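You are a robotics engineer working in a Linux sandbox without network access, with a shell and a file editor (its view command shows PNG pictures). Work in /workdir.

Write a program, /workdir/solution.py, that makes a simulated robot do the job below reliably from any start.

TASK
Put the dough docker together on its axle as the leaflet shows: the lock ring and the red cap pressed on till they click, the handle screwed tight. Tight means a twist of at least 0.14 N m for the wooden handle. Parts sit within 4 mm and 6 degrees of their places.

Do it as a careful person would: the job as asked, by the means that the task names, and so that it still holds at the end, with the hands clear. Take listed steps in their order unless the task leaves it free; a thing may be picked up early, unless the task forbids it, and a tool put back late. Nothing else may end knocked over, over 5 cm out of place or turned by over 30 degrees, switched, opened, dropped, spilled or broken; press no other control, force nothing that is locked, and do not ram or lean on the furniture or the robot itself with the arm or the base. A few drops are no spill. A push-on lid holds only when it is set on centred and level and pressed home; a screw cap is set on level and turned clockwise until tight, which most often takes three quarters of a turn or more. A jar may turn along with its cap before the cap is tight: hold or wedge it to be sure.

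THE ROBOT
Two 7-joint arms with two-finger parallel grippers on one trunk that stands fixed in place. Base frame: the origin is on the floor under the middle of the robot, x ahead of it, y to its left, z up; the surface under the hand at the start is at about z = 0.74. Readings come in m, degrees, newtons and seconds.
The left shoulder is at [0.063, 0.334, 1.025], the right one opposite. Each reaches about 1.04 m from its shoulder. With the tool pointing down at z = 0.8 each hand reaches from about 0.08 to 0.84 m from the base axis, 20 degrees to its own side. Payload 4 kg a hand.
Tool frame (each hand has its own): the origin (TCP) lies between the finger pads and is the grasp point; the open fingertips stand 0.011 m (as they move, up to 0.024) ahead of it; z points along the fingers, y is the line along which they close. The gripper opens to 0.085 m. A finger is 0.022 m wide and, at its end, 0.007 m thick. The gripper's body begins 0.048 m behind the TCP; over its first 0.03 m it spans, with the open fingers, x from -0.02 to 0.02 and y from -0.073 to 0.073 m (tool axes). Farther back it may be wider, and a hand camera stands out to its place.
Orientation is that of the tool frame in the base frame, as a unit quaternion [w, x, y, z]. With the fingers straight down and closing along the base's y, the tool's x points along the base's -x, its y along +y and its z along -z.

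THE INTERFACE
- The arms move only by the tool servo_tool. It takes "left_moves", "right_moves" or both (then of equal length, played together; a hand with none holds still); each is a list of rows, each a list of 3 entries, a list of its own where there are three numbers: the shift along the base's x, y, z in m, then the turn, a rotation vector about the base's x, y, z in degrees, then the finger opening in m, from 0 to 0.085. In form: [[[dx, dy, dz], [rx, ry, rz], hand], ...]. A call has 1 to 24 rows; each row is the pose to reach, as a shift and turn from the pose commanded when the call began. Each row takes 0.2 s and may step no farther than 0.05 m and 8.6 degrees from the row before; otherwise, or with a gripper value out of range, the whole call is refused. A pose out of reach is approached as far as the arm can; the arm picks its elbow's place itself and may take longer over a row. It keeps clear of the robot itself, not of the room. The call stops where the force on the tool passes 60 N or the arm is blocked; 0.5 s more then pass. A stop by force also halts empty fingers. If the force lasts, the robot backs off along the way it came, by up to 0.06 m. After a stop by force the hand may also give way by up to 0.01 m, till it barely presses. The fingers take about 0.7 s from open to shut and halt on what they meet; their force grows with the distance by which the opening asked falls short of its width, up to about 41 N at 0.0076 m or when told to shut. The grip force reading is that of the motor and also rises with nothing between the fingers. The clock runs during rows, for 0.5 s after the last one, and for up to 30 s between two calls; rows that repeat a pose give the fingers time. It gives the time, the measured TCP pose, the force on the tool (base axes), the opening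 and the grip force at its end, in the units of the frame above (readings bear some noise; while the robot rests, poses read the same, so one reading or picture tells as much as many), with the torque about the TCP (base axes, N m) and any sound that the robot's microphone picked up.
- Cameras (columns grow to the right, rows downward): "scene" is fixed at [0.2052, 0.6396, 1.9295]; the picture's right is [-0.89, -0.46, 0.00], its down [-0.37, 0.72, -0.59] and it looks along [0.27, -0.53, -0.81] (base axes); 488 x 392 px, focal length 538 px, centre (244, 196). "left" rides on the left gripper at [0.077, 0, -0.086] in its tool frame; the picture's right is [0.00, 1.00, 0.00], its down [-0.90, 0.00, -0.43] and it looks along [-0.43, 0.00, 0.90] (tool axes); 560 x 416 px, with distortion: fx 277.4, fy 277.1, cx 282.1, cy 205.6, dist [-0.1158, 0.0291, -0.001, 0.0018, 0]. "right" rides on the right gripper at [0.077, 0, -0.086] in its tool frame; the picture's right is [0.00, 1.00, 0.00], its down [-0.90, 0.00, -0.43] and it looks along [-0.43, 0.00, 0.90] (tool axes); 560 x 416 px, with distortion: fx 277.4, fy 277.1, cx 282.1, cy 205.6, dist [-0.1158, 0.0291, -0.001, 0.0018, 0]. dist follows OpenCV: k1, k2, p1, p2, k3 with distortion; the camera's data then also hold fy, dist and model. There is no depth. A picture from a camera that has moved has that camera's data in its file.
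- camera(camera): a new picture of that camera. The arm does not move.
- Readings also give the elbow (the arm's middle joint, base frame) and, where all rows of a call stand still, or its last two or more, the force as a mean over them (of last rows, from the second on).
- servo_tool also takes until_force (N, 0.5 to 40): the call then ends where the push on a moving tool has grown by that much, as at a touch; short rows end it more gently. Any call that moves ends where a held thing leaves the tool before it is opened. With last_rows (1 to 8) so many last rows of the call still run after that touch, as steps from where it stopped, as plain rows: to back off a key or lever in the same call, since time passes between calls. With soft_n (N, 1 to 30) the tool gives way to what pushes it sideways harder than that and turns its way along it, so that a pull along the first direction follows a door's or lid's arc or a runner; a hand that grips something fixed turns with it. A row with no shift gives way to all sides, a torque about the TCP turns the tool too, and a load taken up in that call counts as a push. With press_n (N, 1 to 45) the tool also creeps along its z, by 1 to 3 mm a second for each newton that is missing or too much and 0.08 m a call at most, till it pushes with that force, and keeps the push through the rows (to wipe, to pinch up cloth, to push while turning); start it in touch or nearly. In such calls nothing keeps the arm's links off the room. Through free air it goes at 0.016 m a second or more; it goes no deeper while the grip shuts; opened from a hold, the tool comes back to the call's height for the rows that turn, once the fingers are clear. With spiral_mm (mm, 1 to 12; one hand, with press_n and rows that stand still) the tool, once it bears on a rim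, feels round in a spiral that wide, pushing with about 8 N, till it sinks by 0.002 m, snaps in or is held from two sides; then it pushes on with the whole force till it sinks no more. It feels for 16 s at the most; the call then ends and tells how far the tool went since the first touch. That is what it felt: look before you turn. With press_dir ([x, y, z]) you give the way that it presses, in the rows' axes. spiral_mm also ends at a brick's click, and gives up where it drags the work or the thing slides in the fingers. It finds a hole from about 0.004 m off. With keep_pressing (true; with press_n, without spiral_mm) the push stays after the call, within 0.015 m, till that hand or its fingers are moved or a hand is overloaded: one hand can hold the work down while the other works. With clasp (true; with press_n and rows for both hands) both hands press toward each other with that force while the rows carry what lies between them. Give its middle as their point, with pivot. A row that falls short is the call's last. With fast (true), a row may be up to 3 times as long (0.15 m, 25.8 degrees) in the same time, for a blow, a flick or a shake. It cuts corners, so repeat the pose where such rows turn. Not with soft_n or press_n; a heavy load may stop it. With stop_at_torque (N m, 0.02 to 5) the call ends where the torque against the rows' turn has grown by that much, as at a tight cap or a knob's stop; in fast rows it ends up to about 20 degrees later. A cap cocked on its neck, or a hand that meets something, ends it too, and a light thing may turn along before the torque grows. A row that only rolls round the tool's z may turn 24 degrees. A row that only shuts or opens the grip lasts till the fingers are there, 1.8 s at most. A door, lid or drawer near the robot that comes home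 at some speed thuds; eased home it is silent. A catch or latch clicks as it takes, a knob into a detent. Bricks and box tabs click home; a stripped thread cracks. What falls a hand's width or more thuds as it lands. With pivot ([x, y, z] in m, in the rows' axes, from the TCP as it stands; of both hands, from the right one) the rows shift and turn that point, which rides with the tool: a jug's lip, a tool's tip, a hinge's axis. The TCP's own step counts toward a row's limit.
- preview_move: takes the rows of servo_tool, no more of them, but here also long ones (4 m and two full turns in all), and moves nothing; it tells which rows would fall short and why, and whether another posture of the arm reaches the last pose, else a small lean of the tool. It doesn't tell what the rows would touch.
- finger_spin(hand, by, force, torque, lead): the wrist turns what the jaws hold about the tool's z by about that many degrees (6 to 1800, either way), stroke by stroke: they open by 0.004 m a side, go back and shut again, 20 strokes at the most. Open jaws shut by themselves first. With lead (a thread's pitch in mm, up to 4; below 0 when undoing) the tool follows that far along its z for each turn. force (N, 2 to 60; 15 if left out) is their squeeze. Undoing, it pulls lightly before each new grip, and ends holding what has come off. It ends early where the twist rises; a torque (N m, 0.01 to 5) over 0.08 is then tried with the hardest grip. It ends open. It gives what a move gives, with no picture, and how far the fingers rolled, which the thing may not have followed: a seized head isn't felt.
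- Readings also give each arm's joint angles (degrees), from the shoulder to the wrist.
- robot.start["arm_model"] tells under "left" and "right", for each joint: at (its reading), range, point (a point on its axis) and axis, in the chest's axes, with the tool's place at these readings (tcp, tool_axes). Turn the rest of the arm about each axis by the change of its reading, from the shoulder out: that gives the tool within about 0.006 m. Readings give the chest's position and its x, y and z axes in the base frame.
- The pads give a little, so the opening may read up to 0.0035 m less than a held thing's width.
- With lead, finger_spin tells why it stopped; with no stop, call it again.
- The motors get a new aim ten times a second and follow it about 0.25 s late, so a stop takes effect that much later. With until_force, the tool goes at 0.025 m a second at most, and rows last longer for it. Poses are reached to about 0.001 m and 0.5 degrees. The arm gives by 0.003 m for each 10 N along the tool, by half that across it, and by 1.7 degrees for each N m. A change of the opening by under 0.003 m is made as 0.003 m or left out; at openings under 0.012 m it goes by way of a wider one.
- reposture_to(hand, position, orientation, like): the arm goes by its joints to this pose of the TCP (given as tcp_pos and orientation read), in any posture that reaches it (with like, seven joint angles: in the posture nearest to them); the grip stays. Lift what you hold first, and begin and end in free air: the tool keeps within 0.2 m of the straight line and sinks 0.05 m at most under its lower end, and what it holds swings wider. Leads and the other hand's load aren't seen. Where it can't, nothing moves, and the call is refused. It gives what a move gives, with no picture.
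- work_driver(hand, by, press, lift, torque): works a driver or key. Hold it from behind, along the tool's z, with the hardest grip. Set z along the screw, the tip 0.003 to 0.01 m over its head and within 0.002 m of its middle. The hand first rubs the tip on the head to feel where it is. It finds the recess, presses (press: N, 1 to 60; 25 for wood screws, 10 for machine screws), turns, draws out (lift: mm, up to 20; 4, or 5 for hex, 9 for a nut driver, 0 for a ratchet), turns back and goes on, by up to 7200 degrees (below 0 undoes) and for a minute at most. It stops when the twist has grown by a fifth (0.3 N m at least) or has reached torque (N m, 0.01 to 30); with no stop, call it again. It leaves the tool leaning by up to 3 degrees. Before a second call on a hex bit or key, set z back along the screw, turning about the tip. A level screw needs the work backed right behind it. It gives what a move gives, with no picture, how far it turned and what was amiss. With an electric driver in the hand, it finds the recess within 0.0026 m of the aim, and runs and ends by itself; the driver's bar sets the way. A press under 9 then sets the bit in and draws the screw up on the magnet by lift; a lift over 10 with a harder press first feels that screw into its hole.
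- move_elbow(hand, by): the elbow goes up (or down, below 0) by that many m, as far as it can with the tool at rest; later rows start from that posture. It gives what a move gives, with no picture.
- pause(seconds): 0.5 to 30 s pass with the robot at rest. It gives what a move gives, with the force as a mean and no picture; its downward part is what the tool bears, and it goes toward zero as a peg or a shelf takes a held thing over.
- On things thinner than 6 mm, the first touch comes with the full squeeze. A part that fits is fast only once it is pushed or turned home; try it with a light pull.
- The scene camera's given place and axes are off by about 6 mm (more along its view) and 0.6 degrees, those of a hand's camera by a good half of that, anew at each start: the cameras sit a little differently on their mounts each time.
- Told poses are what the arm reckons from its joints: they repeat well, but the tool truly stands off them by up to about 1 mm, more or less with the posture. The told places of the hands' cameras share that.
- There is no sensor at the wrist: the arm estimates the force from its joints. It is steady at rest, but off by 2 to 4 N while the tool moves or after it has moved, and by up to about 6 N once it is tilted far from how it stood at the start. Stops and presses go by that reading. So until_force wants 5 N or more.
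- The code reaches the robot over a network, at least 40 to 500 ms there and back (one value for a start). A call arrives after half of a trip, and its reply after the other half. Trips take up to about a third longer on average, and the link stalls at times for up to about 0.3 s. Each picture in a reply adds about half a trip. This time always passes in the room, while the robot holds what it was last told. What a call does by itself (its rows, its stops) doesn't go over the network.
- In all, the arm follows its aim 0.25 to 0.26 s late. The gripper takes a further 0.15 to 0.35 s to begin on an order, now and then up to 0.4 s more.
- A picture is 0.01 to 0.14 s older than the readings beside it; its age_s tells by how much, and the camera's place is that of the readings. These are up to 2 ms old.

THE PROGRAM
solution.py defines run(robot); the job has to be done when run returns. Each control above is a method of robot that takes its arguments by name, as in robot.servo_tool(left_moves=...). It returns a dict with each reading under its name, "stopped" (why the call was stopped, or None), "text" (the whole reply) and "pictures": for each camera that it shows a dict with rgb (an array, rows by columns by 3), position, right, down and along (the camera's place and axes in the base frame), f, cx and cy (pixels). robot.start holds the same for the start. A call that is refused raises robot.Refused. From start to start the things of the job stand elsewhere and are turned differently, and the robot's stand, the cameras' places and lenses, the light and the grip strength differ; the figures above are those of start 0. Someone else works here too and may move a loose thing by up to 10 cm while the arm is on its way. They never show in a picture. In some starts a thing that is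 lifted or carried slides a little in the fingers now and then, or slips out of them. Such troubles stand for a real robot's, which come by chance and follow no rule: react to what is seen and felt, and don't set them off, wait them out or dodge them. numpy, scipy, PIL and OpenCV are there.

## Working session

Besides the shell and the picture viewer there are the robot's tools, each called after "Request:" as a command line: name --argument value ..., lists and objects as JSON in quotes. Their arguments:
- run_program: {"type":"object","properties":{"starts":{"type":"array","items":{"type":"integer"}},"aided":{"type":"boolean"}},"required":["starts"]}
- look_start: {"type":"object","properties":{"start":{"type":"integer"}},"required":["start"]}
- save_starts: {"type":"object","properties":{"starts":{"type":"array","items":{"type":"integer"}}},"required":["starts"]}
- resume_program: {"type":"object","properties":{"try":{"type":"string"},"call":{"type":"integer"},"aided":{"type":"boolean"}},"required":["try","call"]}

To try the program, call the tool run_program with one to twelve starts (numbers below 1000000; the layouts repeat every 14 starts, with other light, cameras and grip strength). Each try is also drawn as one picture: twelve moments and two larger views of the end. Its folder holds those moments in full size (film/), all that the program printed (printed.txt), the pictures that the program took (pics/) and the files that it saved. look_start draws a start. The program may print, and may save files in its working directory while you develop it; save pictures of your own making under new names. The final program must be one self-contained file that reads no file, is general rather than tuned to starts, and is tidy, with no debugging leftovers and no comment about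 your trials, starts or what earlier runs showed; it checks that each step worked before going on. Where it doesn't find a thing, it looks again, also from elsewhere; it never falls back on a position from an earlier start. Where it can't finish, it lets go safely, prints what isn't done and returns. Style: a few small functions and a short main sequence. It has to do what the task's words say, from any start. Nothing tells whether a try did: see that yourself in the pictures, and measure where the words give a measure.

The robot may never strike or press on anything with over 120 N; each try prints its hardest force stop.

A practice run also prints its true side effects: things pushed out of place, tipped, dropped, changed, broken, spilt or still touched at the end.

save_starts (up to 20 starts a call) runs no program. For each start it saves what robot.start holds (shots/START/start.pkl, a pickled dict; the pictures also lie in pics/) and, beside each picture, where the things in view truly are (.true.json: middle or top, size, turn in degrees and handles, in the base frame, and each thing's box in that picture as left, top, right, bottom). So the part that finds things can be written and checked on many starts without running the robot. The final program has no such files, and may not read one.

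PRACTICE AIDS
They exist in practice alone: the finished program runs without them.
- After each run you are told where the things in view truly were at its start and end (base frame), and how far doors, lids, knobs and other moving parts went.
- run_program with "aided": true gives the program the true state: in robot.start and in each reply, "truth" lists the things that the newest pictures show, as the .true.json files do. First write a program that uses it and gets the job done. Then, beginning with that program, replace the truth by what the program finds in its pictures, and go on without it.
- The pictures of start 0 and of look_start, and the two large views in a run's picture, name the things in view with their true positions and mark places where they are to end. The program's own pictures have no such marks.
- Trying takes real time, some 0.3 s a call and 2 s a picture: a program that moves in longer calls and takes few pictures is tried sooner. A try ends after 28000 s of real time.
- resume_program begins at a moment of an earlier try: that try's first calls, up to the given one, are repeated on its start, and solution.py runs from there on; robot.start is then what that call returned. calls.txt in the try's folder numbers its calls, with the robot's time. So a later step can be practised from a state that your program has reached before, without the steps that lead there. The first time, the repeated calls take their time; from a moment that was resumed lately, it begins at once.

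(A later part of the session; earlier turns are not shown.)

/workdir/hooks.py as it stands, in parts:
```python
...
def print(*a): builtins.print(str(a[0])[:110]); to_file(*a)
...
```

Request:
run_program --starts '[99,100,101,102,103,104]'

```text
start 99: the program ran to its end; ended at 1057 s after 482 calls; force stops 0; side effects: none; picture: runs/042_start99/film.png
truly, at the start (base frame, m): brass collar middle [0.502, -0.376, 0.756], turned -139.0 degrees; brass collar middle [0.503, -0.208, 0.756], turned -109.0 degrees; square core middle [0.723, -0.221, 0.805], turned -137.0 degrees; spiked wheel middle [0.727, -0.004, 0.757], turned -57.0 degrees; spacer ring middle [0.587, -0.08, 0.757], turned -10.0 degrees; spiked wheel middle [0.713, 0.157, 0.757], turned -92.0 degrees; spacer ring middle [0.565, -0.415, 0.757], turned -142.0 degrees; spiked wheel middle [0.76, 0.264, 0.757], turned 127.0 degrees; spacer ring middle [0.661, -0.23, 0.757], turned -109.0 degrees; spiked wheel middle [0.614, 0.089, 0.757], turned 125.0 degrees; spacer ring middle [0.694, -0.339, 0.757], turned -51.0 degrees; spiked wheel middle [0.617, 0.2, 0.757], turned -93.0 degrees; lock ring middle [0.604, 0.304, 0.756], turned 74.0 degrees; wooden handle middle [0.572, -0.232, 0.764], turned 34.0 degrees; handle cap middle [0.516, -0.102, 0.76], turned -161.0 degrees; docker axle middle [0.639, -0.065, 0.856], turned -92.0 degrees
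truly, at the end (base frame, m): brass collar middle [0.638, -0.065, 0.944], turned -106.0 degrees; square core middle [0.638, -0.065, 0.888], turned 176.0 degrees; spiked wheel middle [0.638, -0.065, 0.845], turned -94.0 degrees; spiked wheel middle [0.638, -0.065, 0.884], turned -94.0 degrees; spacer ring middle [0.638, -0.065, 0.914], turned -94.0 degrees; spiked wheel middle [0.638, -0.065, 0.924], turned 85.0 degrees; spiked wheel middle [0.638, -0.065, 0.865], turned 85.0 degrees; spiked wheel middle [0.638, -0.065, 0.904], turned -93.0 degrees; lock ring middle [0.638, -0.065, 0.936], turned 86.0 degrees; wooden handle middle [0.638, -0.065, 0.987], turned -69.0 degrees; handle cap middle [0.638, -0.065, 1.027], turned -168.0 degrees
Setback: the fingers missed the wheel.
Setback: stopped in row 17 (left hand): the held thing left the tool; the commanded pose is now the measured one.
The docker is put together.

start 100: the program ran to its end; ended at 1171 s after 587 calls; force stops 0; side effects: none; picture: runs/042_start100/film.png
truly, at the start (base frame, m): brass collar middle [0.505, 0.119, 0.756], turned 134.0 degrees; brass collar middle [0.558, 0.09, 0.756], turned -39.0 degrees; square core middle [0.754, 0.062, 0.805], turned 98.0 degrees; spiked wheel middle [0.759, 0.156, 0.757], turned -115.0 degrees; spacer ring middle [0.652, -0.134, 0.757], turned -161.0 degrees; spiked wheel middle [0.652, 0.394, 0.757], turned -157.0 degrees; spacer ring middle [0.848, -0.157, 0.754], turned -57.0 degrees; spiked wheel middle [0.733, 0.402, 0.757], turned -86.0 degrees; spacer ring middle [0.691, 0.139, 0.757], turned 103.0 degrees; spiked wheel middle [0.639, 0.275, 0.757], turned -50.0 degrees; spacer ring middle [0.725, -0.174, 0.757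], turned 174.0 degrees; spiked wheel middle [0.643, 0.483, 0.755], turned 128.0 degrees; lock ring middle [0.731, 0.472, 0.756], turned -153.0 degrees; wooden handle middle [0.707, -0.015, 0.764], turned -56.0 degrees; handle cap middle [0.614, 0.063, 0.76], turned 18.0 degrees
truly, at the end (base frame, m): spiked wheel middle [0.688, 0.079, 0.845], turned 179.0 degrees; spiked wheel middle [0.688, 0.078, 0.884], turned 179.0 degrees; spacer ring middle [0.688, 0.078, 0.914], turned -1.0 degrees; spiked wheel middle [0.688, 0.078, 0.904], turned -91.0 degrees; spiked wheel middle [0.688, 0.078, 0.865], turned -91.0 degrees; spiked wheel middle [0.688, 0.078, 0.924], turned -1.0 degrees; lock ring middle [0.688, 0.079, 0.936], turned 177.0 degrees; wooden handle middle [0.688, 0.079, 0.987], turned 121.0 degrees; handle cap middle [0.688, 0.079, 1.027], turned 38.0 degrees
Setback: no room for the fingers at the spacer.
Setback: no room for the fingers at the spacer.
Setback: stopped in row 20 (left hand): the held thing left the tool; the commanded pose is now the measured one.
The docker is put together.

start 101: the program ran to its end; ended at 1180 s after 590 calls; force stops 0; side effects: none; picture: runs/042_start101/film.png
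truly, at the start (base frame, m): brass collar middle [0.571, -0.242, 0.756], turned 88.0 degrees; brass collar middle [0.647, -0.232, 0.756], turned 30.0 degrees; square core middle [0.656, 0.005, 0.805], turned -91.0 degrees; spiked wheel middle [0.726, 0.223, 0.757], turned -80.0 degrees; spacer ring middle [0.745, -0.122, 0.757], turned -58.0 degrees; spiked wheel middle [0.587, 0.291, 0.757], turned -92.0 degrees; spacer ring middle [0.734, -0.256, 0.757], turned 175.0 degrees; spiked wheel middle [0.731, 0.338, 0.757], turned 41.0 degrees; spacer ring middle [0.762, 0.043, 0.757], turned 150.0 degrees; spiked wheel middle [0.653, 0.143, 0.757], turned 75.0 degrees; spacer ring middle [0.818, -0.219, 0.757], turned 56.0 degrees; spiked wheel middle [0.682, 0.48, 0.755], turned -90.0 degrees; lock ring middle [0.592, 0.415, 0.756], turned 79.0 degrees; wooden handle middle [0.66, -0.126, 0.764], turned -173.0 degrees; handle cap middle [0.602, 0.073, 0.76], turned 2.0 degrees; docker axle middle [0.686, 0.069, 0.856], turned -82.0 degrees
truly, at the end (base frame, m): brass collar middle [0.685, 0.069, 0.944], turned 110.0 degrees; spiked wheel middle [0.685, 0.069, 0.865], turned -82.0 degrees; spiked wheel middle [0.685, 0.069, 0.884], turned -82.0 degrees; spacer ring middle [0.685, 0.069, 0.914], turned -172.0 degrees; spiked wheel middle [0.686, 0.069, 0.904], turned 8.0 degrees; spiked wheel middle [0.685, 0.069, 0.845], turned 97.0 degrees; spiked wheel middle [0.685, 0.069, 0.924], turned -82.0 degrees; lock ring middle [0.685, 0.069, 0.936], turned 8.0 degrees; wooden handle middle [0.686, 0.069, 0.987], turned -59.0 degrees; handle cap middle [0.686, 0.069, 1.027], turned 31.0 degrees
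Setback: stopped in row 5 (left hand): the held thing left the tool; the commanded pose is now the measured one.
Setback: the wheel does not lie as it seemed to.
The docker is put together.

start 102: the program ran to its end; ended at 1104 s after 479 calls; force stops 0; side effects: none; picture: runs/042_start102/film.png
truly, at the start (base frame, m): brass collar middle [0.579, -0.075, 0.756], turned 108.0 degrees; brass collar middle [0.519, -0.06, 0.756], turned -102.0 degrees; square core middle [0.755, -0.003, 0.805], turned -84.0 degrees; spiked wheel middle [0.703, 0.077, 0.757], turned 93.0 degrees; spacer ring middle [0.722, -0.157, 0.757], turned 14.0 degrees; spiked wheel middle [0.625, 0.398, 0.757], turned 11.0 degrees; spacer ring middle [0.725, -0.302, 0.757], turned 21.0 degrees; spiked wheel middle [0.758, 0.41, 0.756], turned 107.0 degrees; spacer ring middle [0.639, -0.064, 0.757], turned 2.0 degrees; spiked wheel middle [0.604, 0.075, 0.757], turned -155.0 degrees; spacer ring middle [0.796, -0.242, 0.757], turned -7.0 degrees; spiked wheel middle [0.721, 0.256, 0.757], turned -42.0 degrees; lock ring middle [0.582, 0.158, 0.756], turned 58.0 degrees; wooden handle middle [0.601, -0.016, 0.764], turned 92.0 degrees; handle cap middle [0.476, -0.01, 0.76], turned 100.0 degrees; docker axle middle [0.655, 0.005, 0.856], turned -89.0 degrees
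truly, at the end (base frame, m): brass collar middle [0.655, 0.005, 0.831], turned 83.0 degrees; square core middle [0.655, 0.005, 0.888], turned 5.0 degrees; spiked wheel middle [0.655, 0.005, 0.865], turned 95.0 degrees; spacer ring middle [0.655, 0.005, 0.855], turned 5.0 degrees; spiked wheel middle [0.654, 0.005, 0.845], turned -176.0 degrees; handle cap middle [0.655, 0.005, 1.027], turned 92.0 degrees; wooden tray middle [0.516, 0.743, 0.755], turned -89.0 degrees
The docker is put together.

start 103: the program ran to its end; ended at 922 s after 442 calls; force stops 0; side effects: none; picture: runs/042_start103/film.png
truly, at the start (base frame, m): brass collar middle [0.567, -0.003, 0.756], turned -89.0 degrees; brass collar middle [0.501, -0.299, 0.756], turned -146.0 degrees; square core middle [0.682, -0.176, 0.805], turned 172.0 degrees; spiked wheel middle [0.615, -0.18, 0.757], turned -171.0 degrees; spacer ring middle [0.754, -0.085, 0.757], turned -164.0 degrees; spiked wheel middle [0.724, 0.121, 0.757], turned -89.0 degrees; spacer ring middle [0.687, -0.394, 0.757], turned 168.0 degrees; spiked wheel middle [0.728, 0.235, 0.757], turned -131.0 degrees; spacer ring middle [0.661, -0.321, 0.757], turned 167.0 degrees; spiked wheel middle [0.695, 0.007, 0.757], turned -107.0 degrees; spacer ring middle [0.605, -0.427, 0.757], turned 2.0 degrees; spiked wheel middle [0.629, 0.12, 0.757], turned -89.0 degrees; lock ring middle [0.796, 0.152, 0.756], turned -152.0 degrees; wooden handle middle [0.599, -0.102, 0.764], turned 79.0 degrees; handle cap middle [0.582, -0.356, 0.76], turned -7.0 degrees; docker axle middle [0.661, -0.105, 0.856], turned -89.0 degrees
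truly, at the end (base frame, m): brass collar middle [0.661, -0.105, 0.944], turned -126.0 degrees; square core middle [0.661, -0.105, 0.888], turned 89.0 degrees; spiked wheel middle [0.661, -0.105, 0.845], turned -180.0 degrees; spacer ring middle [0.661, -0.105, 0.855], turned -180.0 degrees; spiked wheel middle [0.661, -0.105, 0.904], turned -91.0 degrees; spacer ring middle [0.661, -0.105, 0.894], turned 179.0 degrees; spiked wheel middle [0.661, -0.105, 0.924], turned 179.0 degrees; spacer ring middle [0.661, -0.105, 0.875], turned 179.0 degrees; spiked wheel middle [0.661, -0.105, 0.865], turned -90.0 degrees; spacer ring middle [0.661, -0.105, 0.914], turned -1.0 degrees; spiked wheel middle [0.661, -0.105, 0.884], turned -91.0 degrees; lock ring middle [0.661, -0.105, 0.936], turned 179.0 degrees; wooden handle middle [0.661, -0.105, 0.987], turned 102.0 degrees; handle cap middle [0.661, -0.105, 1.027], turned 15.0 degrees; wooden tray middle [0.528, 0.634, 0.755], turned -89.0 degrees
The docker is put together.

start 104: the program ran to its end; ended at 1274 s after 545 calls; force stops 0; side effects: none; picture: runs/042_start104/film.png
truly, at the start (base frame, m): brass collar middle [0.477, -0.243, 0.75], turned 80.0 degrees; brass collar middle [0.531, -0.258, 0.756], turned -161.0 degrees; square core middle [0.772, -0.067, 0.805], turned -177.0 degrees; spiked wheel middle [0.711, 0.056, 0.757], turned -122.0 degrees; spacer ring middle [0.617, -0.097, 0.757], turned -108.0 degrees; spiked wheel middle [0.647, 0.223, 0.757], turned -159.0 degrees; spacer ring middle [0.78, -0.364, 0.757], turned 156.0 degrees; spiked wheel middle [0.835, 0.249, 0.755], turned 63.0 degrees; spacer ring middle [0.722, -0.305, 0.757], turned 21.0 degrees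; spiked wheel middle [0.617, 0.06, 0.757], turned -118.0 degrees; spacer ring middle [0.661, -0.314, 0.757], turned 172.0 degrees; spiked wheel middle [0.647, 0.329, 0.754], turned 153.0 degrees; lock ring middle [0.744, 0.303, 0.756], turned 166.0 degrees; wooden handle middle [0.691, -0.152, 0.764], turned -19.0 degrees; handle cap middle [0.591, -0.169, 0.76], turned -96.0 degrees; docker axle middle [0.673, -0.084, 0.856], turned -93.0 degrees
truly, at the end (base frame, m): brass collar middle [0.673, -0.083, 0.944], turned 51.0 degrees; brass collar middle [0.673, -0.084, 0.831], turned -179.0 degrees; square core middle [0.673, -0.083, 0.888], turned 88.0 degrees; spiked wheel middle [0.673, -0.084, 0.845], turned 178.0 degrees; spacer ring middle [0.673, -0.084, 0.855], turned -92.0 degrees; spiked wheel middle [0.673, -0.083, 0.884], turned 177.0 degrees; spiked wheel middle [0.672, -0.083, 0.904], turned -2.0 degrees; spiked wheel middle [0.673, -0.084, 0.865], turned -92.0 degrees; spiked wheel middle [0.672, -0.083, 0.924], turned -2.0 degrees; lock ring middle [0.673, -0.083, 0.936], turned 88.0 degrees; wooden handle middle [0.673, -0.084, 0.987], turned -70.0 degrees; handle cap middle [0.673, -0.084, 1.027], turned -88.0 degrees; wooden tray middle [0.585, 0.662, 0.755], turned -93.0 degrees
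Setback: the fingers missed the spacer.
The docker is put together.
```

```bash
cd /workdir && md5sum solution.py final_v9.py runs/041_start91/solution.py runs/042_start104/solution.py; grep -nE "[^.]log\(|say\(|keep\(|checkpoint|pickle|open\(|imwrite|truth|#D" solution.py; python3 - <<'E'
import glob,cv2,numpy as np,collections
ims=[]; C=collections.defaultdict(list)
for s in range(91,105):
    d=glob.glob(f'runs/04[12]_start{s}')[0]
    f=sorted(glob.glob(d+'/pics/*.png'))[-1]; im=cv2.imread(f)
    c=im[60:330,190:370].copy(); cv2.putText(c,str(s),(4,18),0,0.6,(0,255,255),2); ims.append(c)
    for l in open(d+'/printed.txt'):
        k=next((k for k in ('left the tool','missed','fell beside','no room','does not lie','put together') if k in l),l.strip())
        C[k].append(s)
cv2.imwrite('last_caps_final.png',np.vstack([np.hstack(ims[:7]),np.hstack(ims[7:])]))
for k,v in C.items(): print(k,len(v),v)
E
```

```text
069e79994f6ce93f4687bc9da8c23226  solution.py
069e79994f6ce93f4687bc9da8c23226  final_v9.py
069e79994f6ce93f4687bc9da8c23226  runs/041_start91/solution.py
069e79994f6ce93f4687bc9da8c23226  runs/042_start104/solution.py
put together 14 [91, 92, 93, 94, 95, 96, 97, 98, 99, 100, 101, 102, 103, 104]
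missed 6 [93, 94, 96, 98, 99, 104]
left the tool 6 [93, 96, 96, 99, 100, 101]
fell beside 1 [96]
does not lie 2 [98, 101]
no room 2 [100, 100]
```

View /workdir/last_caps_final.png

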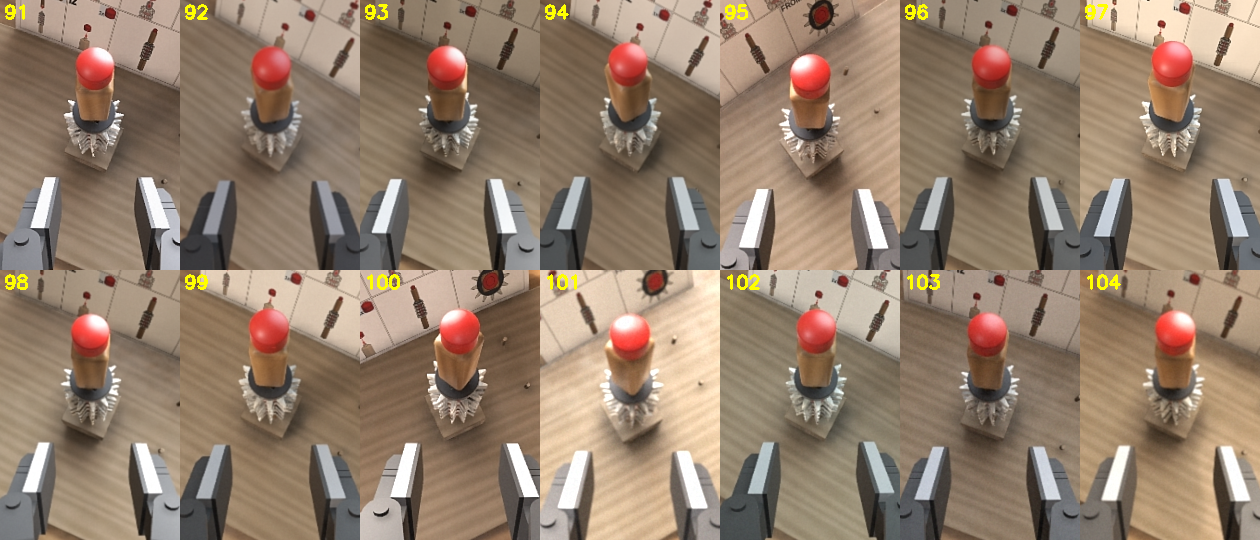

